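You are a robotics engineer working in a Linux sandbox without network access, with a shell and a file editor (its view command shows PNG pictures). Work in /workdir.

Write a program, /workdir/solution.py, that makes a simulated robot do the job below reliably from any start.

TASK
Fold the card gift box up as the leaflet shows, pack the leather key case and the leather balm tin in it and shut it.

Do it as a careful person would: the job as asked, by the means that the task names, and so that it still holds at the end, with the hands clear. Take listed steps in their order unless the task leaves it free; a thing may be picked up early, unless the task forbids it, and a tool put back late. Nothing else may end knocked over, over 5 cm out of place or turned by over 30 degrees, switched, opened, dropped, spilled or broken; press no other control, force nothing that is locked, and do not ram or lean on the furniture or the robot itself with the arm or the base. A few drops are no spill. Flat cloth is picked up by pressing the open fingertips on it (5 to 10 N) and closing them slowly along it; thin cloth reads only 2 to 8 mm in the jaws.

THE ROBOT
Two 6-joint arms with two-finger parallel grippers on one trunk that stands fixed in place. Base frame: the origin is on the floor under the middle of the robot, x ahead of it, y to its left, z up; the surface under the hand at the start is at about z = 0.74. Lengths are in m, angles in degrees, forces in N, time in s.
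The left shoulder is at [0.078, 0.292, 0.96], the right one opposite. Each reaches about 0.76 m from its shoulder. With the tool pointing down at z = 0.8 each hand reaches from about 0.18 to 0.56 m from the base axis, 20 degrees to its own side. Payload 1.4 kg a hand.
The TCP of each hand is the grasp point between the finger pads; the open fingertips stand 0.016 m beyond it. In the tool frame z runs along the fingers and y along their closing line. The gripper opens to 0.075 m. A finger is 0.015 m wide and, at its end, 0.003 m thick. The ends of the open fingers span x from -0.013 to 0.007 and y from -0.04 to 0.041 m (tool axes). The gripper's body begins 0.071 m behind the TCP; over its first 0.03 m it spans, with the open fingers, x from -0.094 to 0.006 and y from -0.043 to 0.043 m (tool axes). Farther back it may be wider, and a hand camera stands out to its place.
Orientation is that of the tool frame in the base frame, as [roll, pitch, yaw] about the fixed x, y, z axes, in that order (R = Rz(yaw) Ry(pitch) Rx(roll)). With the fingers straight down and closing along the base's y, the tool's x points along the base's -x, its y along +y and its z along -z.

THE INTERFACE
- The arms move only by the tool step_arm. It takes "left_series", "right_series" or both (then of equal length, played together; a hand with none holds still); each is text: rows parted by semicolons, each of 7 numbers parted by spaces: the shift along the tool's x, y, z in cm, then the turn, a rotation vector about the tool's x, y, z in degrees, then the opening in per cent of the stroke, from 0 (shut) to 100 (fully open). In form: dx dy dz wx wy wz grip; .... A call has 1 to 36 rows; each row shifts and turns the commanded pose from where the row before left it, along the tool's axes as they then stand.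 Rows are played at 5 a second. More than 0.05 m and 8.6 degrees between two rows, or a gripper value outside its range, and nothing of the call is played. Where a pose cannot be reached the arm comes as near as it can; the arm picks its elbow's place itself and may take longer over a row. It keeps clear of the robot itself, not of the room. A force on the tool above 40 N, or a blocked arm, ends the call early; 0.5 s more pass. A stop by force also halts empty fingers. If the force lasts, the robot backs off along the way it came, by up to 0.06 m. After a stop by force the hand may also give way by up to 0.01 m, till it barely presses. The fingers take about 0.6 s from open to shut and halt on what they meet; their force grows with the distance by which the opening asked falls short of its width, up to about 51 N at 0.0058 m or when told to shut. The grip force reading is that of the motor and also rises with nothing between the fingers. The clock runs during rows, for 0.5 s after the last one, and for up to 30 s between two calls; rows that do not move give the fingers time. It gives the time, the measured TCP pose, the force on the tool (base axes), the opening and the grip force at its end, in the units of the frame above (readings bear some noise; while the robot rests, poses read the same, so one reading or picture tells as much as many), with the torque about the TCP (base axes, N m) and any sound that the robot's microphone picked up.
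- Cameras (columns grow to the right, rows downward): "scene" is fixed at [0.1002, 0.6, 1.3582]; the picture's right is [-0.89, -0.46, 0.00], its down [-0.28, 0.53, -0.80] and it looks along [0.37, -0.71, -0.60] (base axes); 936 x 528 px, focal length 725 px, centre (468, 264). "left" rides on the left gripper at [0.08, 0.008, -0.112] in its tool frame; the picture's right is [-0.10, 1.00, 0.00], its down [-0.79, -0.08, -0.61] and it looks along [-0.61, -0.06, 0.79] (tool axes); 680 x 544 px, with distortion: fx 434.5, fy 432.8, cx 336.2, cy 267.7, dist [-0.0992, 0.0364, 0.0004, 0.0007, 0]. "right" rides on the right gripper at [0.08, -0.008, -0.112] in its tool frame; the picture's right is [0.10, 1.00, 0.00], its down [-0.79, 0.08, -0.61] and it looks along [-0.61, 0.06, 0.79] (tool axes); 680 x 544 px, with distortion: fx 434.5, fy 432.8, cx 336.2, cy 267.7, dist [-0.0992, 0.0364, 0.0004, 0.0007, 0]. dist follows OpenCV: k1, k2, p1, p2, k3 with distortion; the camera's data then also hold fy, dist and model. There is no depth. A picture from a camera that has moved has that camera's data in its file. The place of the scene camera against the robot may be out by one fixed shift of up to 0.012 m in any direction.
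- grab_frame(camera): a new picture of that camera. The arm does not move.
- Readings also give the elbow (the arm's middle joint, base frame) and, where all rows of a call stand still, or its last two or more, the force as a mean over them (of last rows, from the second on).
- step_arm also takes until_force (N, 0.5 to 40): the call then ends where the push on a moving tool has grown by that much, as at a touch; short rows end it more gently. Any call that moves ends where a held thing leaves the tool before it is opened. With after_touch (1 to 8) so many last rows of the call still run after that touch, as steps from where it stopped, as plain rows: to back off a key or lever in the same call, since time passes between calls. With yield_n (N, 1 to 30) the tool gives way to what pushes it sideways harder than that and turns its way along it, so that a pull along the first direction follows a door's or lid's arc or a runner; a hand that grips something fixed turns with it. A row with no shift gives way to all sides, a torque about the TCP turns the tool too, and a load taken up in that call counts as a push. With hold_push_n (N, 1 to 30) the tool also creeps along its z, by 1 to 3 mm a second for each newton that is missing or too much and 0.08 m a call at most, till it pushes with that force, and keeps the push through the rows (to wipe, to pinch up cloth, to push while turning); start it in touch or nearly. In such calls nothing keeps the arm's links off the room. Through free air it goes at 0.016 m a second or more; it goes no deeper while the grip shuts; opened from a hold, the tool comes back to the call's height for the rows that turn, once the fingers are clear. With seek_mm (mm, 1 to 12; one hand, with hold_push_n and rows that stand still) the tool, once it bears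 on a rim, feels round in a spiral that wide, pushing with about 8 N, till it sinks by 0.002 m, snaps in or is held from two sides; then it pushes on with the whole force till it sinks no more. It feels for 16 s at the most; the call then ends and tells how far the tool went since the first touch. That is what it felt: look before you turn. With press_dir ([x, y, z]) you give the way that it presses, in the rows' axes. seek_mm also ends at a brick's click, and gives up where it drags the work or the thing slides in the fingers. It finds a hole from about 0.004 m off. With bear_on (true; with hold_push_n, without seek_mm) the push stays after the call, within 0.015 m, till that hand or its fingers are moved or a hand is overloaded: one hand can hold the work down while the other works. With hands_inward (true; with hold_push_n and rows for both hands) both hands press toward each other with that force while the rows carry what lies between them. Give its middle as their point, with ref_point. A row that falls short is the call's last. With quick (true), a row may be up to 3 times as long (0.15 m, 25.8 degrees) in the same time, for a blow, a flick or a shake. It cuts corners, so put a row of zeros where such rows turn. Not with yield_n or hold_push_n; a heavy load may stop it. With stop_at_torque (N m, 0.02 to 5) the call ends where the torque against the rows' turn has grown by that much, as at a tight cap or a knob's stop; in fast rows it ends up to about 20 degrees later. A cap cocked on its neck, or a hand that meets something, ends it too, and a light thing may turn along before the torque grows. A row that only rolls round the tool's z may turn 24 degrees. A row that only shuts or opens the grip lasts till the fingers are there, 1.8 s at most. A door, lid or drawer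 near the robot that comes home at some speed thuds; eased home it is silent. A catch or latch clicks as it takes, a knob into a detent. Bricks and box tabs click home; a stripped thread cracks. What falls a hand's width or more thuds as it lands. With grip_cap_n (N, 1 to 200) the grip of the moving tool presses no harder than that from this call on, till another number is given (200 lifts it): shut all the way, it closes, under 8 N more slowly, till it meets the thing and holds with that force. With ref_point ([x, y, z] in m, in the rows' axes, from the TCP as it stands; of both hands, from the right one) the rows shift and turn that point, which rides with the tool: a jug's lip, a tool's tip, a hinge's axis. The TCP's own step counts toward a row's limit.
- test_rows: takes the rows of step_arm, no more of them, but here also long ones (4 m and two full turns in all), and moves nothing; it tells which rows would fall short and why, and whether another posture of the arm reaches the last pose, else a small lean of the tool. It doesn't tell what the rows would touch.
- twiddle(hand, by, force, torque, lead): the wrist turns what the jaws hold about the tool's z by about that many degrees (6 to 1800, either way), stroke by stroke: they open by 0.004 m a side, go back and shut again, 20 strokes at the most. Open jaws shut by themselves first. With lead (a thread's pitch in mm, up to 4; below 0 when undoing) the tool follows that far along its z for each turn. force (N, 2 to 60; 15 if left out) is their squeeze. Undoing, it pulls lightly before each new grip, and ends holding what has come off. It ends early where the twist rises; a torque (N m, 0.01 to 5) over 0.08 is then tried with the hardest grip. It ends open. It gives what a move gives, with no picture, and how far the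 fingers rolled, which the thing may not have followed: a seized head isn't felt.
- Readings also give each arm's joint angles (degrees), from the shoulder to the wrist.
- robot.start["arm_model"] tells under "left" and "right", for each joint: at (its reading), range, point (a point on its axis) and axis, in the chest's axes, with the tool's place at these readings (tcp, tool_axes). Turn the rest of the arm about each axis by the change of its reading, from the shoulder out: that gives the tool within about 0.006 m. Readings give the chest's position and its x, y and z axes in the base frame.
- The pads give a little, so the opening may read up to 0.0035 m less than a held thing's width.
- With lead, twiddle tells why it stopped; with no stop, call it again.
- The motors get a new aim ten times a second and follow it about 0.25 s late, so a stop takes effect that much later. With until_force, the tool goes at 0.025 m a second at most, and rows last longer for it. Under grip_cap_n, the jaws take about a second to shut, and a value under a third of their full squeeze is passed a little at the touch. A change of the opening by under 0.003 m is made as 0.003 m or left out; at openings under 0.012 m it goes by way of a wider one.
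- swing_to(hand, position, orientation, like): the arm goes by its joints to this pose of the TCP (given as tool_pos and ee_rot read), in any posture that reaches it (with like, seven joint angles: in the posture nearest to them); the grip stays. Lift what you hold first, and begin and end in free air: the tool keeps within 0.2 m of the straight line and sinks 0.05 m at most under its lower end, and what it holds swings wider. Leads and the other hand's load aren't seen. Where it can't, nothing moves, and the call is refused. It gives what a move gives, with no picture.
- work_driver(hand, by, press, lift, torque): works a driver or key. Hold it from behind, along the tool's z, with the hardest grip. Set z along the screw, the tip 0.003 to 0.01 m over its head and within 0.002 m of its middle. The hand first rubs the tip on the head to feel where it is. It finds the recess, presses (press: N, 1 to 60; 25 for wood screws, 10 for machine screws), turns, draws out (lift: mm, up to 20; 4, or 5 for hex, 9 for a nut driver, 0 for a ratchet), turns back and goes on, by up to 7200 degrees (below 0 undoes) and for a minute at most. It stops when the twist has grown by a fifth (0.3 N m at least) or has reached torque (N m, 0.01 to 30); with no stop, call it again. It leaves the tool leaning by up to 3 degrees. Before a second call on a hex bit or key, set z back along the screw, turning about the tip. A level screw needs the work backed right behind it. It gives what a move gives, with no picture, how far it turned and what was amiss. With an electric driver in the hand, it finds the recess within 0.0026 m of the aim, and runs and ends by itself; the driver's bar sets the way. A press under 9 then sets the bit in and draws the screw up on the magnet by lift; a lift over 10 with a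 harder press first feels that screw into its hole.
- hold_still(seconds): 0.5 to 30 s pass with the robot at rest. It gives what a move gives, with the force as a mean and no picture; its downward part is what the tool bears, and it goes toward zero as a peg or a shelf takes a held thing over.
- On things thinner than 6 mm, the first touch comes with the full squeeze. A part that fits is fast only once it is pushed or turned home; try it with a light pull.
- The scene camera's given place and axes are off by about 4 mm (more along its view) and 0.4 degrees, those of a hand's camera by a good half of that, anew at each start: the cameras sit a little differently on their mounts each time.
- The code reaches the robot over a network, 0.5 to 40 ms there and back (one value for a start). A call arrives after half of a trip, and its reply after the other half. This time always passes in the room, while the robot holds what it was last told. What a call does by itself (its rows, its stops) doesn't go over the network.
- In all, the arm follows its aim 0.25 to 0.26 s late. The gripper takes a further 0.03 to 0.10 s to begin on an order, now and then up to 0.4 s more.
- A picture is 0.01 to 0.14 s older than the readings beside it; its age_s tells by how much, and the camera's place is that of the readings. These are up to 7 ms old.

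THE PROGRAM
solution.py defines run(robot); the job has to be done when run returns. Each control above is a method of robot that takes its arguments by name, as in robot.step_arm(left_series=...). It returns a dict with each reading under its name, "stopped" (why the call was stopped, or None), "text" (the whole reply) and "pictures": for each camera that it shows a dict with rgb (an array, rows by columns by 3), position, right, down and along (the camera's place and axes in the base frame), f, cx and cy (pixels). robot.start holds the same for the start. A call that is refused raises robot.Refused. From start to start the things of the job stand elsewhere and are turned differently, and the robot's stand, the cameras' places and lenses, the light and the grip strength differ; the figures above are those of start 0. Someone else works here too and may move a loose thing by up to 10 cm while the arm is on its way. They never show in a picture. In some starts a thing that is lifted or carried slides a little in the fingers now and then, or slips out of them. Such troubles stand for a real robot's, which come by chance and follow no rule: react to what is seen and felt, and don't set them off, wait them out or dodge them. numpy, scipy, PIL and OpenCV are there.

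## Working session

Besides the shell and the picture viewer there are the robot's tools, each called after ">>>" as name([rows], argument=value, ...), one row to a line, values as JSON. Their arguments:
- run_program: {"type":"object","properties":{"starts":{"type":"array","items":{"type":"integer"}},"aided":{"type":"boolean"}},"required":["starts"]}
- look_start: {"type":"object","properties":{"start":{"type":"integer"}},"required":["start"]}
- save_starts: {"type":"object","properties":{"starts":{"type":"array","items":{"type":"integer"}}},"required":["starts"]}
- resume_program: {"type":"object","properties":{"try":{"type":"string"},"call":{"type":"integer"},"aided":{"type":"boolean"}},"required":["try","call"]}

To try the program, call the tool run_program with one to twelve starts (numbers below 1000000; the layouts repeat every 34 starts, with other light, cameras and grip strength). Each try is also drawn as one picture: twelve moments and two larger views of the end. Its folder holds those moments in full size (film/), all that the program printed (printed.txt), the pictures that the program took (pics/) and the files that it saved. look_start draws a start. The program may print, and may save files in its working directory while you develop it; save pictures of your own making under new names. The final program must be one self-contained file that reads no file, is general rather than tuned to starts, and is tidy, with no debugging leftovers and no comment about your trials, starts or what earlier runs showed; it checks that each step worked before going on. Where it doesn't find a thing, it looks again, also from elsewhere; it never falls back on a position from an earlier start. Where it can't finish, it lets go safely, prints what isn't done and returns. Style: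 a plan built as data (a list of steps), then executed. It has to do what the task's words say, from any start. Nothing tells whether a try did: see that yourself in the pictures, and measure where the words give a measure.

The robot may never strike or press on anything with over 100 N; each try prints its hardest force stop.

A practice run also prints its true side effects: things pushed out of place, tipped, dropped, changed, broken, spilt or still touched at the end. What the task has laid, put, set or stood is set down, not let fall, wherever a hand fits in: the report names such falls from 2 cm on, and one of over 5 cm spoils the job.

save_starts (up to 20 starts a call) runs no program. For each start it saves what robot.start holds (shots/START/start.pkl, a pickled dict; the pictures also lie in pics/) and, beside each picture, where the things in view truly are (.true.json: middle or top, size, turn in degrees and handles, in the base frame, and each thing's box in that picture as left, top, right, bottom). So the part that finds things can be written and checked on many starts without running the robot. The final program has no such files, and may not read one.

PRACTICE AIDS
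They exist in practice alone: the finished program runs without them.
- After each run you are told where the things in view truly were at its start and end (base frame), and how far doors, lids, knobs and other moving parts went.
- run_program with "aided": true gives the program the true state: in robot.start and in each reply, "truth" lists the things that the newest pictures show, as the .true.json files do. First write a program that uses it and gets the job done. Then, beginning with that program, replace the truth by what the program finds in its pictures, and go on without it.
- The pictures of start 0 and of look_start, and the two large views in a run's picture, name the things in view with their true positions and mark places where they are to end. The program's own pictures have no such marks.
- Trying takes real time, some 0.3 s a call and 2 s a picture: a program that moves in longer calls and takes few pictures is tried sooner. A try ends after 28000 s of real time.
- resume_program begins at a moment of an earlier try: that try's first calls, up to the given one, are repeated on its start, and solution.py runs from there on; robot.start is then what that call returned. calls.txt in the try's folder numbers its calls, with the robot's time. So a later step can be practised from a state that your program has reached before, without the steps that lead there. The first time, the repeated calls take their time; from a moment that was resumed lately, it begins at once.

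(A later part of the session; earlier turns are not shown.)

```bash
cd /workdir; cat src/c_box.py src/f_job.py; ls runs/055_start65/film
```

```text
# ---------------------------------------------------------------- the box

# The box's frame lies in the middle of the base's card, with y toward the lid.
# A panel hangs on its parent by a hinge; out is the way from the hinge over the flat panel.
Panel = namedtuple('Panel', 'parent hinge out outline')
CARD = 3.0
MIDDLES = {'base': 0.0, 'back': 190.0}          # the y of the middle of the box's footing, by the panel that it rests on


def both_halves(half):
    return half + [(-x, y) for x, y in half[::-1]]


PANELS = {
    'base': Panel(None, None, None, both_halves([(86.5, -66.5), (86.5, 66.5)])),
    'front': Panel('base', (0, -66.5), (0, -1), both_halves([(88, -117.5), (88, -66.5)])),
    'top': Panel('front', (0, -117.5), (0, -1), both_halves([(84.3, -124.5), (84.3, -121), (88, -121), (88, -117.5)])),
    'inner': Panel('top', (0, -124.5), (0, -1), both_halves(
        [(30.5, -175.8), (32, -178.7), (64.5, -178.7), (66, -175.8), (81.2, -175.8), (84.1, -124.5)])),
    'back': Panel('base', (0, 66.5), (0, 1), both_halves([(87, 66.5), (87, 118)])),
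    'lid': Panel('back', (0, 118), (0, 1), both_halves([(83, 118), (83, 240.5)])),
    'flap': Panel('lid', (0, 240.5), (0, 1), both_halves([(77.5, 240.5), (65.5, 283.5)])),
}
for _mark, _s in (('+', 1), ('-', -1)):
    for _name, _parent, _hinge, _out, _outline in (
            ('side', 'base', (86.5, 0), (1, 0), [(86.5, -65.5), (138, -65.5), (138, 64), (86.5, 64)]),
            ('front ear', 'side' + _mark, (113, -63.5), (0, -1),
             [(90.4, -125.3), (126, -125.3), (136.2, -106), (136.2, -63.5), (90.4, -63.5)]),
            ('back ear', 'side' + _mark, (113, 63.5), (0, 1),
             [(90.5, 63.5), (136.2, 63.5), (136.2, 102), (126, 121), (90.5, 121)]),
            ('wing', 'lid', (82.5, 195), (1, 0),
             [(82.5, 124), (88, 124.8), (94.2, 127.2), (100.3, 132.1), (107.5, 140.1), (116.5, 153.7),
              (125.4, 170), (125.4, 218), (82.5, 233)])):
        PANELS[_name + _mark] = Panel(_parent, (_hinge[0] * _s, _hinge[1]), (_out[0] * _s, _out[1]),
                                      [(x * _s, y) for x, y in _outline][::_s])
OUTLINES = {name: np.c_[panel.outline, np.zeros(len(panel.outline))] for name, panel in PANELS.items()}


class Box:
    """Where the box lies, how far each of its creases is bent, and which panel rests on the table."""

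    def __init__(self, place, angles=None, resting='base'):
        self.place, self.resting = place, resting
        self.angles = dict.fromkeys(list(PANELS)[1:], 0.0) | (angles or {})

    def at(self, place, resting=None):
        return Box(place, self.angles, resting or self.resting)

    def bent(self, angles):
        return Box(self.place, self.angles | angles, self.resting)

    def panels(self):
        poses = {'base': np.eye(4)}
        for name, angle in self.angles.items():
            parent, hinge, out, _ = PANELS[name]
            poses[name] = poses[parent] @ turn((out[1], -out[0], 0), angle, np.array([*hinge, 0.0]))
        ground = self.place @ inv(poses[self.resting])
        return {name: ground @ T for name, T in poses.items()}

    def outlines(self):
        return [carry(T, OUTLINES[name]) for name, T in self.panels().items()]

    def corners(self):
        return np.vstack(self.outlines())

    @property
    def middle(self):
        return carry(self.place, (0, MIDDLES[self.resting], 0))

    @property
    def top(self):
        return self.corners()[:, 2].max() - TABLE

    @property
    def tilt(self):
        return self.angles['back'] if self.resting == 'back' else 0.0

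    def crease(self, name):
        """A frame on the crease, fixed to the parent: x along it, y out over the flat panel, z up from it."""
        parent, hinge, out, _ = PANELS[name]
        return self.panels()[parent] @ shift(*hinge) @ turn(Z, bearing(*out) - 90)


def box_at(x, y, yaw):
    return on_table(x, y, yaw, CARD / 2)


# ---------------------------------------------------------------- the workplace

PLATE = (np.array([-100, -470, 780]), np.array([130, 470, 880]))      # under the robot's shoulders
PLACE_SPREAD = np.array([15, 15, 3.0])
SIGHT = unit((-0.4, 0, 0.92))           # in the tool's axes, the middle of what the fingers leave free of a picture
OVERVIEWS = [((300, 330, 1000), 190, 8), ((300, 150, 1000), 180, 5), ((390, 130, 990), 100, 10)]
MISFIT = 0.1                            # a box that fits a picture worse than this is not the one it shows
STANDING = ('side+', 'side-', 'back', 'wing+', 'wing-', 'flap')         # panels that nothing holds where they were folded to

Stance = namedtuple('Stance', 'arm q bend')
Sight = namedtuple('Sight', 'stance camera whiten')


def sights_of(views, blank):
    """Where the cameras were against the flat blank, and how surely, in the views that show it well."""
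    model_doubt = np.diag([0.5] * 3 + [0.1] * 3)**2
    fits = [(view, fit_box(view, blank, (0.01, 0.01), (15, 5), {}, FAR_SEARCH)) for view in views]
    return [Sight(view.stance, inv(blank.place) @ fit.camera, inv(np.linalg.cholesky(fit.scatter[3:9, 3:9] + model_doubt)))
            for view, fit in fits if fit.share > 0.62]


def fit_flaws(arms, sights, place):
    """Finds the arms' flaws. Returns the blank's place and how badly the sights agree."""
    def placed(x):
        return place @ shift(x[-3], x[-2]) @ turn(Z, x[-1])

    def misses(x):
        parts = []
        for (arm, q, bend), camera, whiten in sights:
            flaws = x[15 * arms.index(arm):][:15]
            parts.append(whiten @ untwist(inv(placed(x) @ camera) @ arm.pose_at(q, bend, flaws) @ arm.mount(flaws)))
        return np.r_[np.ravel(parts), x / np.r_[np.tile(FLAW_SPREAD, len(arms)), PLACE_SPREAD]]

    x = np.zeros(15 * len(arms) + 3)
    miss = misses(x)
    slopes = np.array([(misses(step) - miss) / 1e-3 for step in np.eye(len(x)) * 1e-3]).T
    for round_ in range(6):
        weight = np.ones(len(miss)) if round_ < 2 else 1 / np.sqrt(1 + (miss / 2.5)**2)
        x = x - np.linalg.lstsq(slopes * weight[:, None], miss * weight, rcond=None)[0]
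        miss = misses(x)
    for i, arm in enumerate(arms):
        arm.flaws = x[15 * i:][:15]
        arm.aim = arm.aim._replace(pose=arm.pose_at(arm.goal))
    return placed(x), np.sqrt(np.mean(miss[:-len(x)]**2))


def between_arms(left, right):
    """How much room is left between the arms, with the hands at these poses."""
    clouds = []
    for side, T in (('left', left), ('right', right)):
        parts = arm_parts(side, T, 20)
        clouds.append([np.vstack(parts[:2]), np.vstack([filled(part) for part in parts[2:6]]),
                       np.vstack([filled(part) for part in parts[6:]])])
    needed = ((20, 28, 40), (28, 40, 45), (40, 45, 45))
    return min(cKDTree(ours).query(theirs)[0].min() - needed[i][k]
               for i, ours in enumerate(clouds[0]) for k, theirs in enumerate(clouds[1]))


def looking(side, point, height, *how):
    """The hand, so high over the table, whose camera has the point well in view."""
    T = hand_pose((0, 0, TABLE + height), *how)
    eye, sight = (T @ lens_mount(side))[:3, 3], T[:3, :3] @ SIGHT
    return shift(*(point - eye - sight * (point[2] - eye[2]) / sight[2])[:2]) @ T


def homeward(arm, point):
    return bearing(*(shoulder(arm.side) - point)[:2])


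class Bench:
    """The robot at its table, with what it knows of the things on it."""

    def __init__(self, robot):
        self.rig = Rig(robot)
        self.left, self.right = self.rig.left, self.rig.right
        self.box, self.table, self.things = None, None, {}
        self.attempt = 0

    def other(self, arm):
        return self.right if arm is self.left else self.left

    def room(self, arm, T, gap=STROKE):
        """How much room, in mm or degrees, a pose leaves to the arm's limits, the robot, the table and the leaflet."""
        q, margin = arm.joints_for(T)
        if margin < 0:
            return margin
        parts = arm_parts(arm.side, T, gap)
        points = np.vstack([filled(part) for part in parts[2:6]] + parts[:2] + parts[7:])
        read = carry(link_poses(arm.side, q)[-1] @ inv(T), points)
        plate = norm(np.maximum(np.maximum(PLATE[0] - read, read - PLATE[1]), 0), axis=1).min() - 34
        off = read - shoulder(arm.side)
        plate = min(plate, np.hypot(norm(off[:, :2], axis=1), np.maximum(off[:, 2] - 40, 0) * 1.5).min() - 85)
        leaflet = to_leaflet(self.table, points).min() - 10 if self.table else np.inf
        return min(2 * margin, plate, leaflet, 2 * (np.vstack(parts[2:])[:, 2].min() - TABLE - 6))

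    def roomiest(self, arm, options, poses_for, beside=(), enough=12.0):
        """The first option whose poses leave enough room, else the one that leaves the most; and that room.

        beside lists poses that the other hand takes meanwhile.
        """
        best, most = None, -np.inf
        for option in options:
            least = np.inf
            for T in poses_for(option):
                least = min(least, self.room(arm, T))
                for U in beside:
                    if least > most:
                        least = min(least, between_arms(*((T, U) if arm is self.left else (U, T))))
                if least <= most:
                    break
            if least > most:
                best, most = option, least
            if most >= enough:
                break
        return best, most

    def choose(self, arm, options, poses_for, beside=(), enough=12.0):
        option, room = self.roomiest(arm, options, poses_for, beside, enough)
        if room < 0:
            raise Failure('the %s hand cannot reach there' % arm.side)
        return option

    def over(self, arm, T, height):
        """The pose lifted to a height above the table, and drawn in or out as far as the reach asks."""
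        rise = max(TABLE + height - T[2, 3], 0)
        inward = unit((shoulder(arm.side) - T[:3, 3]) * (1, 1, 0))
        poses = [pose(rise * (Z + share * inward)) @ T for share in (0, 0.15, -0.15, 0.3, -0.3, 0.5)]
        return max(poses, key=lambda U: min(self.room(arm, U), 10))

    def travel(self, arm, T, gap=None):
        """A way that rises, swings over what stands on the table and comes down on T."""
        way, height = Way(arm), max(100, self.box.top + 35) if self.box else 230
        way.to(self.over(arm, way.last.pose, height), push=0 * Z)
        return way.swing(self.over(arm, T, height), gap).to(T)

    def park(self, *arms):
        homes = {arm: hand_pose((230, 450 * SIGN[arm.side], 950), 180 + 40 * SIGN[arm.side]) for arm in arms}
        ways = [self.travel(arm, T) for arm, T in homes.items() if apart(arm.aim.pose, T)[0] > 30]
        if ways:
            self.rig.play(*ways)
        for arm in arms:
            self.rig.realign(arm)

    def hover(self, arm, point, heading=None, height=135.0):
        """Parks the other hand and brings this one's camera over a point, turned as near to heading as it reaches."""
        heading = homeward(arm, point) if heading is None else heading
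        height = max(height, self.box.top + 30)
        options = [(heading + by, dip) for by in (0, 25, -25, 50, -50, 90, -90, 135, -135, 180) for dip in (0, 12, 24, 36)]
        how = self.choose(arm, options, lambda how: [looking(arm.side, point, height, *how)])
        self.park(self.other(arm))
        self.rig.play(self.travel(arm, looking(arm.side, point, height, *how), STROKE).wait(2), grip_cap_n=SQUEEZE)
        self.rig.realign(arm)

    def view(self, arm):
        view = View(self.rig.picture(arm.side), arm.pose @ arm.mount())
        view.stance = Stance(arm, arm.q, arm.bend)
        own = hand_parts(arm.side, arm.gap)[:3] + [block((9,), (-62, 62), (-105, -80))]
        view.hide([carry(arm.pose, part) for part in own], 12)
        other = self.other(arm)
        view.hide(arm_parts(other.side, other.pose, other.gap), 15)
        return view

    def overview(self):
        """Pictures of the whole table from both hands, from other places at each attempt."""
        arms, views = (self.left, self.right), []
        aside = np.array([(0, 0, 0), (50, 0, -10), (-25, 40, 0), (70, 60, -15)])[self.attempt % 4]
        for tip, heading, dip in OVERVIEWS:
            self.rig.play(*[self.travel(arm, hand_pose((tip + aside) * (1, SIGN[arm.side], 1), heading * SIGN[arm.side], dip),
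                                        0).wait(2) for arm in arms])
            views += [self.view(arm) for arm in arms]
        return views

    def survey_poses(self, arm, count=8):
        """Poses as unlike as can be from which the hand's camera sees the blank."""
        rng, middle, found = np.random.default_rng(1 + self.attempt), carry(self.box.place, (0, 30, 0)), []
        for _ in range(1500):
            how = homeward(arm, middle) + rng.uniform(-110, 110), rng.uniform(-30, 35), rng.uniform(-35, 35)
            if hand_pose((0, 0, 0), *how)[2, :3] @ SIGHT < -0.55:
                T = looking(arm.side, middle + np.r_[rng.uniform(-60, 60, 2), 0], rng.uniform(85, 140), *how)
                if self.room(arm, T) > 25:
                    found.append(T)
            if len(found) == 50:
                break
        if len(found) < count:
            raise Failure('the %s hand cannot look at the blank' % arm.side)
        joints = np.array([arm.joints_for(T)[0] for T in found])
        scaled, picks = joints / joints.std(0), [int(joints[:, 5].argmin())]
        while len(picks) < count:
            picks.append(int(norm(scaled[:, None] - scaled[picks], axis=2).min(1).argmax()))
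        return [found[i] for i in sorted(picks, key=lambda i: joints[i, 5])]

    def calibrate(self, sights, overview):
        """Learns from the sights where the hands truly are, and then where the blank, the table and the leaflet lie."""
        if len(sights) < 2:
            raise Failure('the blank does not show well')
        place, miss = fit_flaws([self.left, self.right], sights, self.box.place)
        for view in overview:
            arm, q, bend = view.stance
            view.camera = arm.pose_at(q, bend) @ arm.mount()
        self.box = Box(place)
        self.table = find_table(overview, self.box)
        if self.table is None:
            raise Failure('the leaflet does not show')
        return miss

    def survey(self):
        """Finds everything on the table, and calibrates the arms by looking at the flat blank from many sides."""
        self.box = None
        overview = self.overview()
        self.box = find_blank(overview)
        if self.box is None:
            raise Failure('the blank does not show')
        sights = sights_of(overview, self.box)
        self.calibrate(sights, overview)
        for arm in (self.right, self.left):
            self.park(self.other(arm))
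            views = []
            for T in self.survey_poses(arm):
                self.rig.play((Way(arm).swing(T) if views else self.travel(arm, T, STROKE)).wait(2))
                views.append(self.view(arm))
            more = sights_of(views, self.box)
            if len(more) < 5:
                raise Failure('the blank does not show well')
            sights += more
            arm.lens = lens_offset(views, arm.side, arm.gap)
        if self.calibrate(sights, overview) > 2.5:
            raise Failure('the views of the blank disagree')
        for name in THINGS:
            score, place = max((find_thing(view, name, self.table) for view in overview), key=lambda match: match[0])
            if score > 0.28:
                self.things[name] = place

    def find(self, name, height=0.0):
        """Looks for a thing from near by: where it was last seen, then all over the table."""
        points = [self.things.pop(name)[:3, 3]] if name in self.things else []
        points += [np.array([self.table.near + x, y, TABLE]) for y in (300, 130, 400, -40) for x in (110, 260)]
        for _ in range(len(points) + 3):
            point = points.pop(0)
            self.hover(self.left, point)
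            score, place = find_thing(self.view(self.left), name, self.table, height)
            if score > 0.4 and norm((place[:3, 3] - point)[:2]) < 70:
                self.things[name] = place
                return place
            if score > 0.33 and norm((place[:3, 3] - point)[:2]) > 30:
                points.insert(0, place[:3, 3])
            else:
                points.append(point)
        raise Failure('the %s does not show' % name)

    def look(self, arm, boxes, spread, creases):
        """Searches a hand's picture about each of the boxes. Takes the best find if it fits, and tells whether."""
        view = self.view(arm)
        silhouette = Silhouette(view, self.table, self.things)
        seen = max((track_box(view, silhouette, box, spread, creases) for box in boxes), key=silhouette.score)
        if silhouette.misfit(seen) > MISFIT / 4:
            more = {name: 12.0 for name in STANDING if seen.angles[name] > 20} | creases
            other = track_box(view, silhouette, seen, (15, 5), more)
            if silhouette.misfit(other) < silhouette.misfit(seen) / 3:
                seen, creases = other, more
        if silhouette.misfit(seen) > MISFIT or silhouette.score(seen) < 500:
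            return False
        news = {name: seen.angles[name] - self.box.angles[name] for name in creases}
        self.box = seen.bent({name: self.box.angles[name] + by * ramp(abs(by), 0, 16) for name, by in news.items()})
        return True

    def inspect(self, arm, creases=(), heading=None, doubt=12.0, alike=()):
        """Measures where the box lies and how far the named creases are bent; alike lists other likely sets of angles."""
        def middle():
            return np.mean([self.box.middle] + [carry(self.box.panels()[name], OUTLINES[name].mean(0)) for name in creases], 0)

        self.hover(arm, middle(), heading, 155)
        if not self.look(arm, [self.box.bent(angles) for angles in ({}, *alike)], (10, 3), dict.fromkeys(creases, doubt)):
            self.relocate(creases, arm)
            self.hover(arm, middle(), heading, 155)
            self.look(arm, [self.box], (10, 3), dict.fromkeys(creases, doubt))

    def relocate(self, creases, first):
        """Looks for the box from high up and from several sides, in case it was moved or has tipped."""
        middle = self.box.corners().mean(0)
        restings = ('base', 'back') if 20 < self.box.angles['back'] < 70 else ('base',)
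        for reach in (0, 100, -100):
            for arm in (first, self.other(first)):
                self.hover(arm, middle + reach * SIGN[arm.side] * Y, height=220)
                if self.look(arm, [self.box.at(self.box.place, resting) for resting in restings], (35, 10),
                             dict.fromkeys(creases, 30.0)):
                    return
        raise Failure('the box does not show as it should')


00_0s.png
01_31s.png
02_56s.png
03_86s.png
04_114s.png
05_150s.png
06_180s.png
07_225s.png
08_287s.png
09_363s.png
10_456s.png
11_551s.png
```

```bash
cd /workdir; sed -n 288,512p src/h_job.py
```

```text
    def turn_ear(self, arm, name, how, peak):
        angle, rest = self.box.angles[name], KEPT * peak
        self.rig.play(self.travel(arm, by_top_edge(self.box, name, how, angle, CLEAR), 36))
        self.rig.settle(arm)
        self.rig.play(Way(arm).to(by_top_edge(self.box, name, how, angle), step=12).to(gap=0, rows=4))
        require(1 < arm.gap < 7, 'the %s is not between the fingers' % name)
        way = Way(arm)
        for bent in steps(angle, peak, 8):
            way.add(by_top_edge(self.box, name, how, bent))
        self.rig.play(way.wait(2))
        self.rig.rest(5)
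        way = Way(arm)
        for bent in steps(peak, rest, 8):
            way.add(by_top_edge(self.box, name, how, bent))
        self.rig.play(way.to(gap=30, rows=3).to(by_top_edge(self.box, name, how, rest, CLEAR), step=15))
        self.box = self.box.bent({name: rest})

    def turn_ears(self, side, ears, lie, spots, peak):
        """One hand pins the blank at one of the spots while the other turns two ears in."""
        def poses(name, how):
            return [by_top_edge(self.box, name, how, *at) for at in ((-10, CLEAR), (50, 0), (92, CLEAR), (peak, 0))]

        arm = self.rig.arms[side]
        self.bring(lie)
        self.inspect(arm, SIDES + ears * (self.attempt > 0), doubt=5)
        grips = {name: self.choose(arm, ways_across((0, 10, -10, 20, -20, 30)), lambda how: poses(name, how))
                 for name in ears if self.box.angles[name] < 78}
        holder = self.other(arm)
        self.pin(holder, [stance for spot in spots for stance in self.stances(holder, spot)],
                 [arm.aim.pose] + [T for name, how in grips.items() for T in poses(name, how)], 16)
        for name, how in grips.items():
            self.turn_ear(arm, name, how, peak)
        self.unpin(holder)
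        self.inspect(arm, ears)
        require(min(self.box.angles[name] for name in ears) > 75, 'an ear has sprung back')

    # ------------------------------------------------------------ the front wall

    @property
    def tabs_home(self):
        return self.rig.heard.count('click') >= 2

    def raise_front(self, lie):
        """One hand lifts the box so that the other gets under the front wall, then holds it down while that is raised."""
        arm, holder = self.left, self.right
        if self.box.angles['front'] > 28:
            return
        self.bring(lie, 70)
        self.inspect(holder)
        goal = self.lying(lie)
        how = self.choose(arm, ways_across((0, 10, 20, -10), (50, 25, 0)),
                          lambda how: [rolling(goal, how, front, 0)[0] for front in (0, 40, 75)])
        holds = [held for held in ways_across((0, 12, -12, 24), (0, 15, 30)) if fits_in('side-', held)]
        held = self.choose(holder, holds, lambda held: [
            pose(lift * Z) @ by_wall(box, 'side-', held) for box in (self.box, goal) for lift in (0, 50)],
            [rolling(goal, how, 75, 10)[0]])
        self.take_wall(holder, 'side-', held)
        self.carry_box(holder, self.path_to(lie))
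        under, outward = rolling(self.box, how, 0, 0)[0], -self.box.place[:3, 1]
        self.rig.play(Way(holder).by(50 * Z, push=0 * Z, step=15), self.travel(arm, pose(25 * outward + 8 * Z) @ under, 0),
                      carrying=True)
        self.rig.settle(arm)
        self.rig.play(Way(arm).to(pose(20 * outward) @ under, push=-1 * Z, rows=2).to(under, step=8).wait(1))
        self.rig.play(Way(holder).by(-50 * Z, step=12).to(push=-14 * Z, rows=3).wait(1))
        way = Way(arm)
        for front in steps(8, 75, 4.5):
            way.add(*rolling(self.box, how, front, 10))
        self.rig.play(way.wait(1))
        self.rig.rest(3)
        way = Way(arm)
        for front in steps(75, 40, 8):
            way.add(rolling(self.box, how, front, 0, (75 - front) / 2)[0], push=0 * Z)
        self.rig.play(way.to(way.last.pose @ shift(z=-70)))
        self.let_go(holder)
        self.box = self.box.bent({'front': 39})
        self.inspect(arm, ['front'])
        require(self.box.angles['front'] > 25, 'the front wall has not come up')

    def roll_over(self, arm, how):
        """Pushes the front wall upright, rolls its upper part inward and shuts the fingers on both."""
        front, over = self.box.angles['front'], min(self.box.angles['top'] + self.box.angles['inner'], 95)
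        frame, (T, gap, _) = self.box.crease('front'), rolling(self.box, how, front, over, 18)
        way = self.travel(arm, T @ shift(z=-70), gap).to(T, step=20).to(rolling(self.box, how, front, over)[0], step=8)
        for angle in steps(front, 90, 7):
            way.add(*rolling(self.box, how, angle, max(over, 5)))
        self.rig.play(way.wait(1))
        for start, end in ((max(over, 5), 100), (100, 125), (125, 150)):
            way = Way(arm)
            for angle in steps(start, end, 5):
                way.add(*rolling(self.box, how, 90, angle))
            self.box = self.box.bent({'front': 52, 'top': 0.3 * end, 'inner': 0.25 * end})
            self.rig.play(way.wait(1))
        require(arm.lack < 22, 'the fingers do not get down beside the wall')
        way = Way(arm).to(at_crease(frame, how, 0, -16, 5), 36, -1 * Z, rows=3).wait(3)
        for gap in (30, 24, 18, 12):
            way.to(at_crease(frame, how, 0, 2 - gap / 2, 5), gap, rows=2).wait(2)
        self.box = self.box.bent({'top': 45, 'inner': 65})
        self.rig.play(way)

    def draw_down(self, arm, how):
        """Pinches the double wall and strokes down it, which draws the tabs into their slots."""
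        frame = self.box.crease('front')
        for strokes in range(4):
            self.rig.play(Way(arm).wait(6, 0), grip_cap_n=28)
            if arm.gap > 11:
                arm.stay()
                self.rig.play(Way(arm).wait(3, arm.gap + 6).wait(6, 0), grip_cap_n=SQUEEZE)
            require(6 < arm.gap < 13, 'the inner wall is not between the fingers')
            if self.tabs_home or strokes == 3:
                break
            height = carry(inv(frame), arm.pose[:3, 3])[2]
            way = Way(arm).to(at_crease(frame, how, 0, -2.5, max(height - 11, 6)), push=-14 * Z, rows=3)
            self.rig.play(way.to(push=-29 * Z, rows=10).wait(6))
            arm.stay()
            self.rig.play(Way(arm).add(push=-22 * Z).to(push=-4 * Z, rows=3).wait(1).wait(4, 14).to(push=0 * Z, rows=2)
                          .to(at_crease(frame, how, 0, -3.5, 25), rows=3).wait(2))
        self.box = self.box.at(self.box.place @ shift(y=-3.5 - carry(inv(frame), arm.pose[:3, 3])[1]))
        self.rig.play(Way(arm).to(gap=30, push=0 * Z, rows=4).by(75 * Z), grip_cap_n=SQUEEZE)

    def roll_front(self):
        """One hand pins the base while the other rolls the front wall over the ears, till its tabs hold it."""
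        arm, holder = self.left, self.right
        if self.attempt:
            self.inspect(arm, FRONT, alike=[ROLLED_IN])
        else:
            self.rig.heard = ''
        if self.box.angles['front'] < 75:
            how = self.choose(arm, ways_across((10, 0, 20, -10)), lambda how: [
                rolling(self.box, how, *angles)[0] for angles in ((40, 0), (90, 0), (90, 60), (90, 120), (90, 150))])
            self.rig.play(self.travel(arm, pose(-90 * self.box.place[:3, 1]) @ rolling(self.box, how, 90, 0)[0]))
            self.pin(holder, [((0, 49), yaw_of(self.box.place) + 90 + by, dip) for dip in (42, 38, 45) for by in (0, 8, -8)],
                     [rolling(self.box, how, 90, 150)[0]], 26)
            self.roll_over(arm, how)
            self.draw_down(arm, how)
            self.unpin(holder)
            self.inspect(arm, ['front'], alike=[ROLLED_IN])
        require(self.box.angles['front'] > 75, 'the front wall has sprung open')
        self.box = self.box.bent(ROLLED_IN)

    def lock_front(self):
        """Feels for the double wall with the fingers, then presses it home from above."""
        arm, frame = self.left, self.box.crease('front')
        ways = [how for how in ways_across((0, 10, 20), [(0, 40, -40)[self.attempt % 3]]) if fits_in('front', how)]
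        how = self.choose(arm, ways, lambda how: [at_crease(frame, how, 0, -4, up) for up in (6, 80)])
        self.rig.play(self.travel(arm, at_crease(frame, how, 0, -4, 70), 44).to(at_crease(frame, how, 0, -4, 25), step=12))
        self.draw_down(arm, how)
        T = at_crease(self.box.crease('front'), how, 0, -6, 54)
        self.rig.play(Way(arm).wait(3, 0).to(pose(12 * Z) @ T).wait(1))
        self.rig.settle(arm)
        self.rig.play(Way(arm).to(T, rows=3).to(push=-26 * Z, rows=10).wait(2))
        require(arm.lack < 12, 'the fingers have slipped off the wall')
        self.rig.rest(5)
        self.rig.play(Way(arm).to(push=0 * Z, rows=4).by(40 * Z))
        require(self.tabs_home, 'the tabs have not clicked home')

    # ------------------------------------------------------------ the back wall

    def raise_back(self, lie, then):
        """One hand rocks the box forward, the other backs the wall while the box comes down again."""
        def rocked(share, back=None):
            tilt = turn(X, 50 * (1 - share), np.array([0, -68, -CARD / 2]))
            return level.at(level.place @ tilt).bent({'back': 92 * share if back is None else back})

        holder, arm = self.left, self.right
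        if self.box.angles['back'] > 33:
            return
        self.inspect(holder)
        level = self.lying(lie)
        how = self.choose(arm, ways_across((0, 10, -10, 20, -20)), lambda how: [
            behind_wall(box, how) @ shift(z=-back) for box, back in (
                (rocked(0), 190), (rocked(0), 0), (rocked(1), 0), (rocked(1, 53), 0), (rocked(1, 53), 160))])
        self.box = self.box.bent({'back': BACK_RESTS})
        tipped = self.lying(then)
        holds = [held for held in ways_across((0, 12, -12, 24), (0, 30, -30)) if fits_in('front', held)]
        held = self.choose(holder, holds, lambda held: [
            by_wall(box, 'front', held) @ shift(z=-back)
            for box, back in ((self.box, CLEAR), (level, 0), (rocked(0), 0), (tipped, 0), (tipped, CLEAR))])
        self.box = self.box.bent({'back': level.angles['back']})
        self.take_wall(holder, 'front', held)
        self.carry_box(holder, self.path_to(lie))
        way, behind = Way(holder), behind_wall(rocked(0), how, 12)
        for share in steps(1, 0, 0.1):
            way.add(by_wall(rocked(share, 0), 'front', held), push=-2 * Z)
        self.rig.play(way, self.travel(arm, behind @ shift(z=-190), 0), carrying=True)
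        self.rig.play(Way(arm).to(behind))
        self.rig.settle(holder, arm, within=2)
        holding, pushing = Way(holder), Way(arm)
        for share in steps(0, 1, 0.045):
            box = rocked(share)
            push = 6 * share * box.panels()['back'][:3, 2]
            holding.add(by_wall(box, 'front', held), push=-push - (2 + 6 * share) * Z)
            pushing.add(behind_wall(box, how), push=push)
        self.rig.play(holding.wait(1), pushing.wait(1))
        self.rig.rest(5)
        way = Way(arm)
        for back in steps(90, 53, 7):
            way.add(behind_wall(rocked(1, back), how, (90 - back) / 4), push=0 * Z)
        self.rig.play(way.to(way.last.pose @ shift(z=-160)), Way(holder).to(push=-2 * Z, rows=4))
        self.box = level.bent({'back': BACK_RESTS})
        self.park(arm)
        self.carry_box(holder, self.path_to(then))
        self.let_go(holder)
        self.inspect(arm, ['back'], doubt=8)
        require(self.box.angles['back'] > 30, 'the back wall has not stayed up')

    def stand(self, lie):
        self.inspect(self.left, ['back'], doubt=5)
        self.bring(lie)
        self.inspect(self.left, ['back'], doubt=5)
        require(self.box.resting == 'base', 'the box does not stand on its base')

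    # ------------------------------------------------------------ the key case and the tin

    def clearance(self, name, T, gap=STROKE):
        """How far the fingertips of a hand that takes one thing stay from the other."""
        tips = np.vstack([filled(carry(T, finger)) for finger in hand_parts('left', gap)[:2]])
        return min([to_thing(other, place, tips[tips[:, 2] < TABLE + 26]).min(initial=99)
                    for other, place in self.things.items() if other != name], default=99)

    def grips_on(self, name, dips=(0, 15, -15, 30, 40), rolls=(0, 10, -10)):
        """The ways to take a thing in which the fingers stay clear of the other one."""
        askews = (0, 30, -30, 60, -60, 90) if name == 'balm tin' else (0, 15, -15, 28, -28)
        grips = [(askew + flip, dip, roll) for dip in dips for roll in rolls for askew in askews for flip in (0, 180)]
        return [how for how in grips if self.clearance(name, around(self.things[name], how)) > 6]
```

```bash
cd /workdir; cat src/g_meet.py; python3 dev/brief.py 055_start65 "fold one side" "fold the other side" | cut -c1-170 | grep -v "relieve\|back_off" | head -70; grep -i "table\b" runs/055_start65/log.txt | head -5
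```

```text
# ---------------------------------------------------------------- how a hand meets the card

KEPT = 0.595            # a crease keeps this share of the angle at which it is held
BACK_RESTS = 42.0       # the back wall keeps less, under the weight of the lid
AJAR = 145.0            # how far the lid has swung from flat while its flap is bent in
TUCKED = 110.0          # how far the flap is then bent
LID_HINGE = np.array([0, 66.5, 51.5])
SIDES, FRONT = ('side+', 'side-'), ('front', 'top', 'inner')
ROLLED_IN = dict.fromkeys(FRONT + SIDES + ('front ear+', 'front ear-'), 90.0)


def length_of(name):
    """How far a panel stands out from its crease."""
    return ((np.array(PANELS[name].outline) - PANELS[name].hinge) @ PANELS[name].out).max()


def steps(start, end, step):
    return np.linspace(start, end, int(abs(end - start) / step) + 2)[1:]


def ways_across(dips, alongs=(0,)):
    """Ways to set the fingers across a crease: the hand's heading and dip, and the place along the crease."""
    return [(heading, dip, along) for dip in dips for along in alongs for heading in (0, 180)]


def at_crease(frame, how, roll, out, up):
    """The hand with its fingers across a crease, rolled about it; up counts from the card's top."""
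    heading, dip, along = how
    return (frame @ shift(along, out, up + CARD / 2 + 5 * sin(abs(dip))) @ turn(X, roll)
            @ hand_pose((0, 0, 0), heading, dip))


def by_faces(frame, how, angle, grip=25.0):
    """The hand that holds a panel by its faces, with the fingertips at grip from the crease."""
    heading, dip, along = how
    return frame @ turn(X, angle - 90) @ hand_pose((along, 0, grip), heading, dip)


def by_wall(box, name, how):
    """The hand that holds a side or the double front wall from above."""
    if name == 'front':
        return by_faces(box.crease(name) @ shift(y=-3.5), how, 90, 16)
    return by_faces(box.crease(name), how, box.angles[name], 30)


def fits_in(name, how):
    """Whether the inner finger of a hand that holds a wall so stays clear of the panels at the wall's ends."""
    box = Box(np.eye(4), ROLLED_IN)
    x, _, z = carry(inv(box.crease(name)) @ by_wall(box, name, how), filled(FINGER)).T
    return abs(x[z < 58]).max() < (76 if name == 'front' else 54)


def bending(frame, how, angle, peak, grip, length):
    """Pose, gap and push of the hand that bends a panel over.

    Where the hand cannot lean as far as the peak, the fingers part and the upper one presses on.
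    """
    lean = min(angle - 90, 62 if peak < 150 else 50)
    gap = CARD + (length - grip + 5) * sin(angle - 90 - lean)
    T = frame @ turn(X, angle) @ shift(how[2], grip, -CARD / 2) @ turn(X, lean - angle) @ shift(y=-gap / 2)
    push = np.interp(angle - 90 - lean, (0, 12), (5, 12))
    return T @ hand_pose((0, 0, 0), *how[:2]), gap if angle > 91 + lean else 0.0, -push * frame[:3, 2]


def folding(box, name, how, peak):
    """The outermost poses of a hand that folds a flat panel up."""
    frame, length = box.crease(name), length_of(name)
    return [at_crease(frame, how, -2.3, length - 26, 25), bending(frame, how, peak + 2, peak, length - 18, length)[0],
            at_crease(frame, how, 20, 17, 11), by_faces(frame, how, 87, length + 15)]


def by_top_edge(box, name, how, angle, lift=0.0):
    """The hand that holds an upright ear from above."""
    heading, dip = how[:2]
    frame = box.crease(name)
    up = np.sign(frame[2, 0])
    return frame @ turn(X, angle) @ shift(up * (4 + lift), 40) @ turn(Y, 90 * up) @ hand_pose((0, 0, 0), 90 + heading, dip)


def standing(box, spot, heading, dip, lift=0.0):
    """The hand with its fingertips standing on a spot of the flat card."""
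    return hand_pose(carry(box.place, (*spot, CARD / 2 + lift + 5 * sin(abs(dip)))), heading, dip)


def rolling(box, how, front, over, off=0.0):
    """Pose, gap and push of the hand whose upper finger raises the front wall and rolls its upper part over.

    The lower finger then backs the front wall from outside.
    """
    frame = box.crease('front')
    panel = box.bent({'front': front, 'top': over / 2, 'inner': over / 2}).panels()['inner']
    touch = (0, -np.interp(over, (20, 90, 115, 150), (160, 156, 159, 171)),
             -CARD / 2 - off - 18 * sin(max(50 - front - over, 0)))
    _, out, up = carry(inv(frame) @ panel, touch)
    lean = np.interp(front + over, (20, 90, 150, 180, 210, 240), (50, 40, 38, 26, 14, 0))
    out, up = out + np.interp(over, (60, 120), (3, 0)), max(up - CARD / 2, -1)
    if over > 60:
        gap = np.clip((54 * cos(front) + np.interp(over, (60, 80, 105), (20, 16, 2)) - out) / cos(lean), 0, 62)
    else:
        gap = np.interp(up, (20, 70), (0, 60))
    T = at_crease(frame, how, -lean, out + gap / 2 * cos(lean), up - gap / 2 * sin(lean))
    push = panel[:3, 2] * np.interp(over, (15, 40), (2, 6))
    push = push * (1, 1, 0) * np.interp(over, (70, 100), (1, 0)) + Z * min(push[2], np.interp(over, (90, 120), (9, -2)))
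    return T, gap, push


def behind_wall(box, how, off=0.0):
    """The hand whose shut fingers push the back wall from outside, just under the lid."""
    wall = box.panels()['back']
    lean = np.interp(90 - np.degrees(np.arcsin(np.clip(wall[2, 2], -1, 1))), (50, 90), (62, 35))
    return (pose(carry(wall, (how[2], 104, -CARD / 2 - 2.5 - off))) @ turn(Z, yaw_of(box.place)) @ turn(X, -lean)
            @ hand_pose((0, 0, 0), *how[:2]))


def on_lid(box, how, swung, off=0.0):
    """The hand whose shut fingers push the lid from behind, when it has swung so far from flat."""
    lid = box.bent({'back': min(swung, 90), 'lid': max(swung - 90, 0)}).panels()['lid']
    _, out, up = carry(inv(box.crease('back')) @ lid, (0, 192, -CARD - off))
    return at_crease(box.crease('back'), how, -np.interp(swung, (50, 90, 150, 180), (58, 45, 38, 34)), out, up - CARD / 2)


def at_front(box, how, y, z, lean):
    """The hand that leans out over the front wall, its shut fingertips at y and z of the box."""
    return at_crease(box.crease('front'), how, -lean, PANELS['front'].hinge[1] - y, z - CARD / 2)


def at_flap(box, how, swung, bent, off=0.0):
    """The hand whose shut fingers bear on the flap's edge, the fingertips a little under it."""
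    flap = box.bent({'back': 90, 'lid': swung - 90, 'flap': bent}).panels()['flap']
    _, y, z = carry(inv(box.place) @ flap, (0, 283.5, -CARD / 2))
    lean = np.interp(bent, (70, TUCKED), (0, 18))
    return at_front(box, how, y - 4 - off + 11 * sin(lean), z - 11, lean)


def around(place, how, lift=0.0):
    """The hand with its fingers around a thing: how gives its turn against the thing, its dip and its roll."""
    askew, dip, roll = how
    return hand_pose(place[:3, 3] + (5 + 5 * sin(abs(dip)) + 35 * sin(abs(roll)) + lift) * Z, yaw_of(place) + askew, dip, roll)


def lies_between(start, goal):
    """The ways in which the box lies as it slides, turns and tips from one lie to another."""
    middle = (0, 50, 0)
    spin, tilt = wrap(yaw_of(goal.place) - yaw_of(start.place)), goal.tilt - start.tilt
    run = carry(goal.place, middle) - carry(start.place, middle)
    lies = []
    for share in steps(0, 1, 1 / max(norm(run) / 18, abs(spin) / 5, abs(tilt) / 5, 2)):
        place = pose(run * share) @ turn(Z, spin * share, carry(start.place, middle)) @ start.place
        lies.append(start.at(place @ turn(X, -start.tilt - tilt * share, np.array([0, 66.5, -CARD / 2])), 'base'))
    return lies[:-1] + [goal]


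def lies_near(box, goal, slack):
    run, spin = apart(box.place @ shift(y=50), goal.place @ shift(y=50))
    return run < slack and spin < slack / 3 and box.resting == goal.resting


== 055_start65
STEP fold one side up call 66 t=133 07:54:23
 chose drag:3 R ((0, 0), -105, 0) room 13
 69 drag:7 R[6 6 2] a[7 5 -1] F[-9 -2 11] g74.6/0 | 460 -190 177 
 70 drag:10 R[6 6 2] a[9 5 -1] F[-6 -2 11] g74.6/0 | 454 -191 177 
 71 drag:12 R[5 6 34] a[2 -1 -2] F[-1 0 -2] g74.9/0 | 454 -191 177 
 73 look R m0.000 s8425 453 -192 177 | err [0 1] 0.0 m0.000 
 chose drag:3 R ((0, 0), -164, 0) room 60
 74 drag:7 R[6 6 2] a[20 3 0] F[-6 -1 10] g74.7/0 | 442 -193 177 
 75 drag:10 R[9 7 1] a[20 3 0] F[-6 -1 9] g74.9/0 | 426 -195 178 
 76 drag:12 R[7 7 32] a[2 -1 -1] F[5 1 -2] g74.9/0 | 426 -195 178 
 78 look R m0.000 s7499 426 -196 178 | err [0 1] 0.1 m0.000 
 chose grip:1 R (0, 10, 0) room 22
 80 look R m0.000 s5929 426 -197 178 s-=1 | err [0 1] -0.2 s-=0 m0.000 
 chose grip:1 R (0, 10, 0) room 22
 81 prise:11 R[-112 3 6] a[0 -1 1] F[-1 -1 3] g74.9/0 | 426 -195 178 
 85 prise:14 R[-108 6 -3] a[-3 -4 4] F[1 -1 23] g74.6/0 | 426 -195 178 
 86 prise:17 R[-104 4 -2] a[0 -3 3] F[-3 -1 21] g63.8/16 | 429 -196 178 
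 87 prise:25 R[-105 6 7] a[3 -4 6] F[-2 0 20] g47.2/11 | 428 -196 178 s-=25 
 88 prise:33 R[-122 10 -1] a[13 -9 2] F[0 1 21] g71.5/0 | 428 -196 178 s-=5 
 89 prise:17 R[-111 9 -1] a[6 -8 2] F[-3 0 20] g47.2/10 | 428 -196 178 
 90 prise:34 R[-111 5 32] a[0 -3 -1] F[-2 0 -2] g53.1/0 | 422 -196 179 s-=8 
 92 look R m0.000 s5932 422 -197 179 s-=10 | err [0 1] -0.2 s-=8 m0.000 
 chose grip:1 R (0, 10, 0) room 24
 93 prise:11 R[-112 3 16] a[0 -2 1] F[3 1 1] g75.0/0 | 422 -196 179 
 96 prise:14 R[-110 5 -2] a[-2 -4 3] F[5 0 22] g74.9/0 | 422 -196 179 
 97 prise:17 R[-104 4 -2] a[0 -3 3] F[-4 -1 20] g63.0/13 | 424 -196 179 
 98 prise:25 R[-103 5 6] a[0 -4 7] F[-2 0 19] g47.0/14 | 423 -196 179 s-=33 
 99 prise:33 R[-122 10 -1] a[13 -9 2] F[0 1 22] g71.7/0 | 423 -196 179 s-=7 
 100 prise:17 R[-110 10 -1] a[6 -9 2] F[-4 0 20] g47.4/16 | 423 -196 179 
 101 prise:34 R[-113 4 33] a[3 -1 -2] F[-10 -3 -2] g53.1/0 | 418 -196 179 s-=12 
 103 look R m0.000 s5862 418 -197 179 s-=13 | err [0 1] -0.2 s-=12 m0.000 
 chose grip:1 R (0, 10, 0) room 22
 104 stand_up:10 R[-110 3 27] a[-1 -1 2] F[-1 -1 1] g75.0/0 | 418 -196 179 
 109 stand_up:18 R[-89 3 43] a[-2 -1 -5] F[-3 0 5] g1.9/58 | 414 -196 180 s-=88 
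 111 overbend:10 R[-49 2 20] a[1 -2 0] F[-1 0 7] g2.4/58 | 419 -197 179 s-=146 fe-=-19 be-=-19 
 114 overbend:15 R[-88 2 66] a[2 -1 0] F[2 0 -1] g45.4/0 | 420 -195 179 s-=87 fe-=-12 be-=-12 
 116 look R m0.003 s5036 420 -198 179 s-=90 | err [0 2] -0.1 s-=87 m0.000 
  9 calibrated 6 miss 0.83 528 -173 173 table [320 444 764 -152 -14] line 400 gauge [-6 -4] -0.3 lens [0. 0. 0.] [0. 0. 0.]
  44 calibrated 22 miss 1.41 532 -176 173 table [324 440 764 -164 -14] line 400 gauge [-2 -7] -0.5 lens [-0.2 -1.3  3.6] [-1.7  2.4  1.1]
```

View /workdir/runs/055_start65/film/08_287s.png

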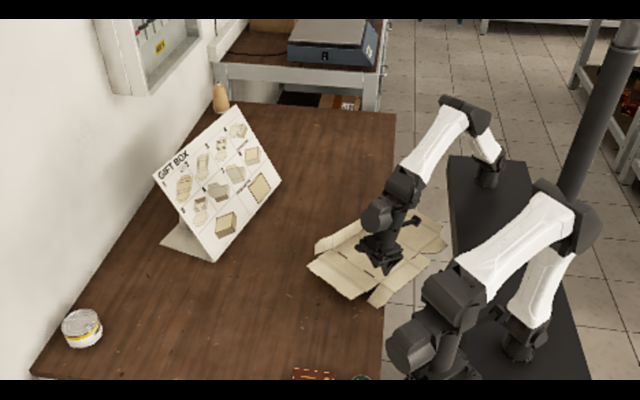

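```bash
cd /workdir; for d in runs/05[0-5]_start*; do s=${d##*start}; l=$((s%34)); t=$(grep "calibrated" $d/log.txt | tail -1 | sed 's/.*table \[\([^]]*\)\] line \([0-9]*\).*/\1 line \2/'); m=$(grep -o "[fb]e[+-]=-[0-9]*" $d/log.txt | sed 's/.*=//' | sort -n | head -1); tl=$(python3 dev/brief.py ${d##runs/} "fold one side" "turn the front" 2>/dev/null| grep -o "tilt[0-9]*" | sed 's/tilt//' | sort -n | tail -1); echo "$l ${d##runs/} $t minear $m tilt $tl"; done | sort -n -k3 | awk '{print}' | sort -t' ' -k3,3n | cut -c1-100
```

```text
1 052_start1  minear  tilt 
2 051_start2  minear  tilt 
32 053_start32 176 592 604 -108 8 line 399 minear -12 tilt 
7 053_start7 176 596 604 -64 18 line 363 minear  tilt 
7 055_start41 176 596 604 -60 18 line 363 minear -15 tilt 
16 054_start16 180 600 580 -56 4 line 390 minear -10 tilt 
23 050_start23 180 648 624 -92 20 line 375 minear -12 tilt 
3 053_start37 180 596 584 -132 2 line 400 minear -10 tilt 
20 050_start20 184 444 564 -252 2 line 381 minear -13 tilt 
3 050_start3 184 596 584 -132 2 line 400 minear -10 tilt 
0 050_start0 192 548 620 -72 -8 line 400 minear -12 tilt 
0 053_start34 192 548 624 -68 -8 line 400 minear -12 tilt 
30 055_start64 220 440 608 -272 0 line 400 minear -21 tilt 
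14 054_start14 224 544 600 -184 2 line 400 minear -13 tilt 3
14 055_start48 224 544 596 -180 2 line 400 minear -16 tilt 1
30 054_start30 224 444 608 -272 0 line 400 minear -13 tilt 
28 054_start28 232 496 640 -152 -10 line 400 minear -13 tilt 
28 055_start62 232 496 640 -152 -10 line 400 minear -19 tilt 
1 050_start1 236 544 620 -188 -8 line 400 minear -12 tilt 
15 054_start15 236 540 632 -32 12 line 400 minear -10 tilt 
21 054_start21 236 552 648 -72 -8 line 400 minear -12 tilt 
8 053_start8 236 596 616 -80 4 line 400 minear -10 tilt 
8 055_start42 236 596 616 -80 4 line 400 minear -19 tilt 1
11 053_start11 240 644 680 4 -14 line 400 minear -12 tilt 
9 050_start9 272 600 672 -60 -2 line 400 minear -14 tilt 
29 054_start29 276 496 672 -236 -2 line 400 minear -14 tilt 2
12 053_start12 280 648 684 -4 2 line 400 minear -10 tilt 1
13 054_start13 280 600 680 -160 4 line 400 minear -13 tilt 
19 054_start19 280 496 676 -92 4 line 400 minear -11 tilt 
22 054_start22 280 444 680 -276 -6 line 400 minear -12 tilt 
5 053_start5 280 444 664 -204 4 line 400 minear -10 tilt 
5 055_start39 280 444 664 -204 4 line 400 minear -20 tilt 
17 054_start17 292 604 668 -16 2 line 400 minear -11 tilt 
18 054_start18 292 592 724 -24 14 line 400 minear -10 tilt 
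2 050_start2 296 544 700 -192 2 line 400 minear -10 tilt 
26 050_start26 320 496 712 -176 -6 line 400 minear -10 tilt 2
24 055_start58 324 440 724 -264 -10 line 400 minear -18 tilt 
26 055_start60 324 500 712 -180 -6 line 400 minear -18 tilt 1
31 055_start65 324 440 764 -164 -14 line 400 minear -135 tilt 157
6 053_start6 324 448 748 -252 8 line 400 minear -11 tilt 
10 050_start10 328 640 740 -60 -12 line 400 minear -12 tilt 1
24 050_start24 328 440 724 -264 -10 line 400 minear -11 tilt 2
31 050_start31 328 440 764 -160 -14 line 400 minear -13 tilt 
6 055_start40 328 448 752 -256 8 line 400 minear -18 tilt 
25 053_start25 332 544 752 -112 16 line 400 minear -13 tilt 2
33 053_start33 336 548 712 -12 10 line 400 minear -12 tilt 
4 053_start4 336 492 728 -268 14 line 400 minear -12 tilt 
4 055_start38 336 492 728 -260 14 line 400 minear -19 tilt 
27 050_start27 384 600 804 -120 -10 line 400 minear -10 tilt 
27 055_start61 384 600 804 -120 -10 line 400 minear -17 tilt 
```

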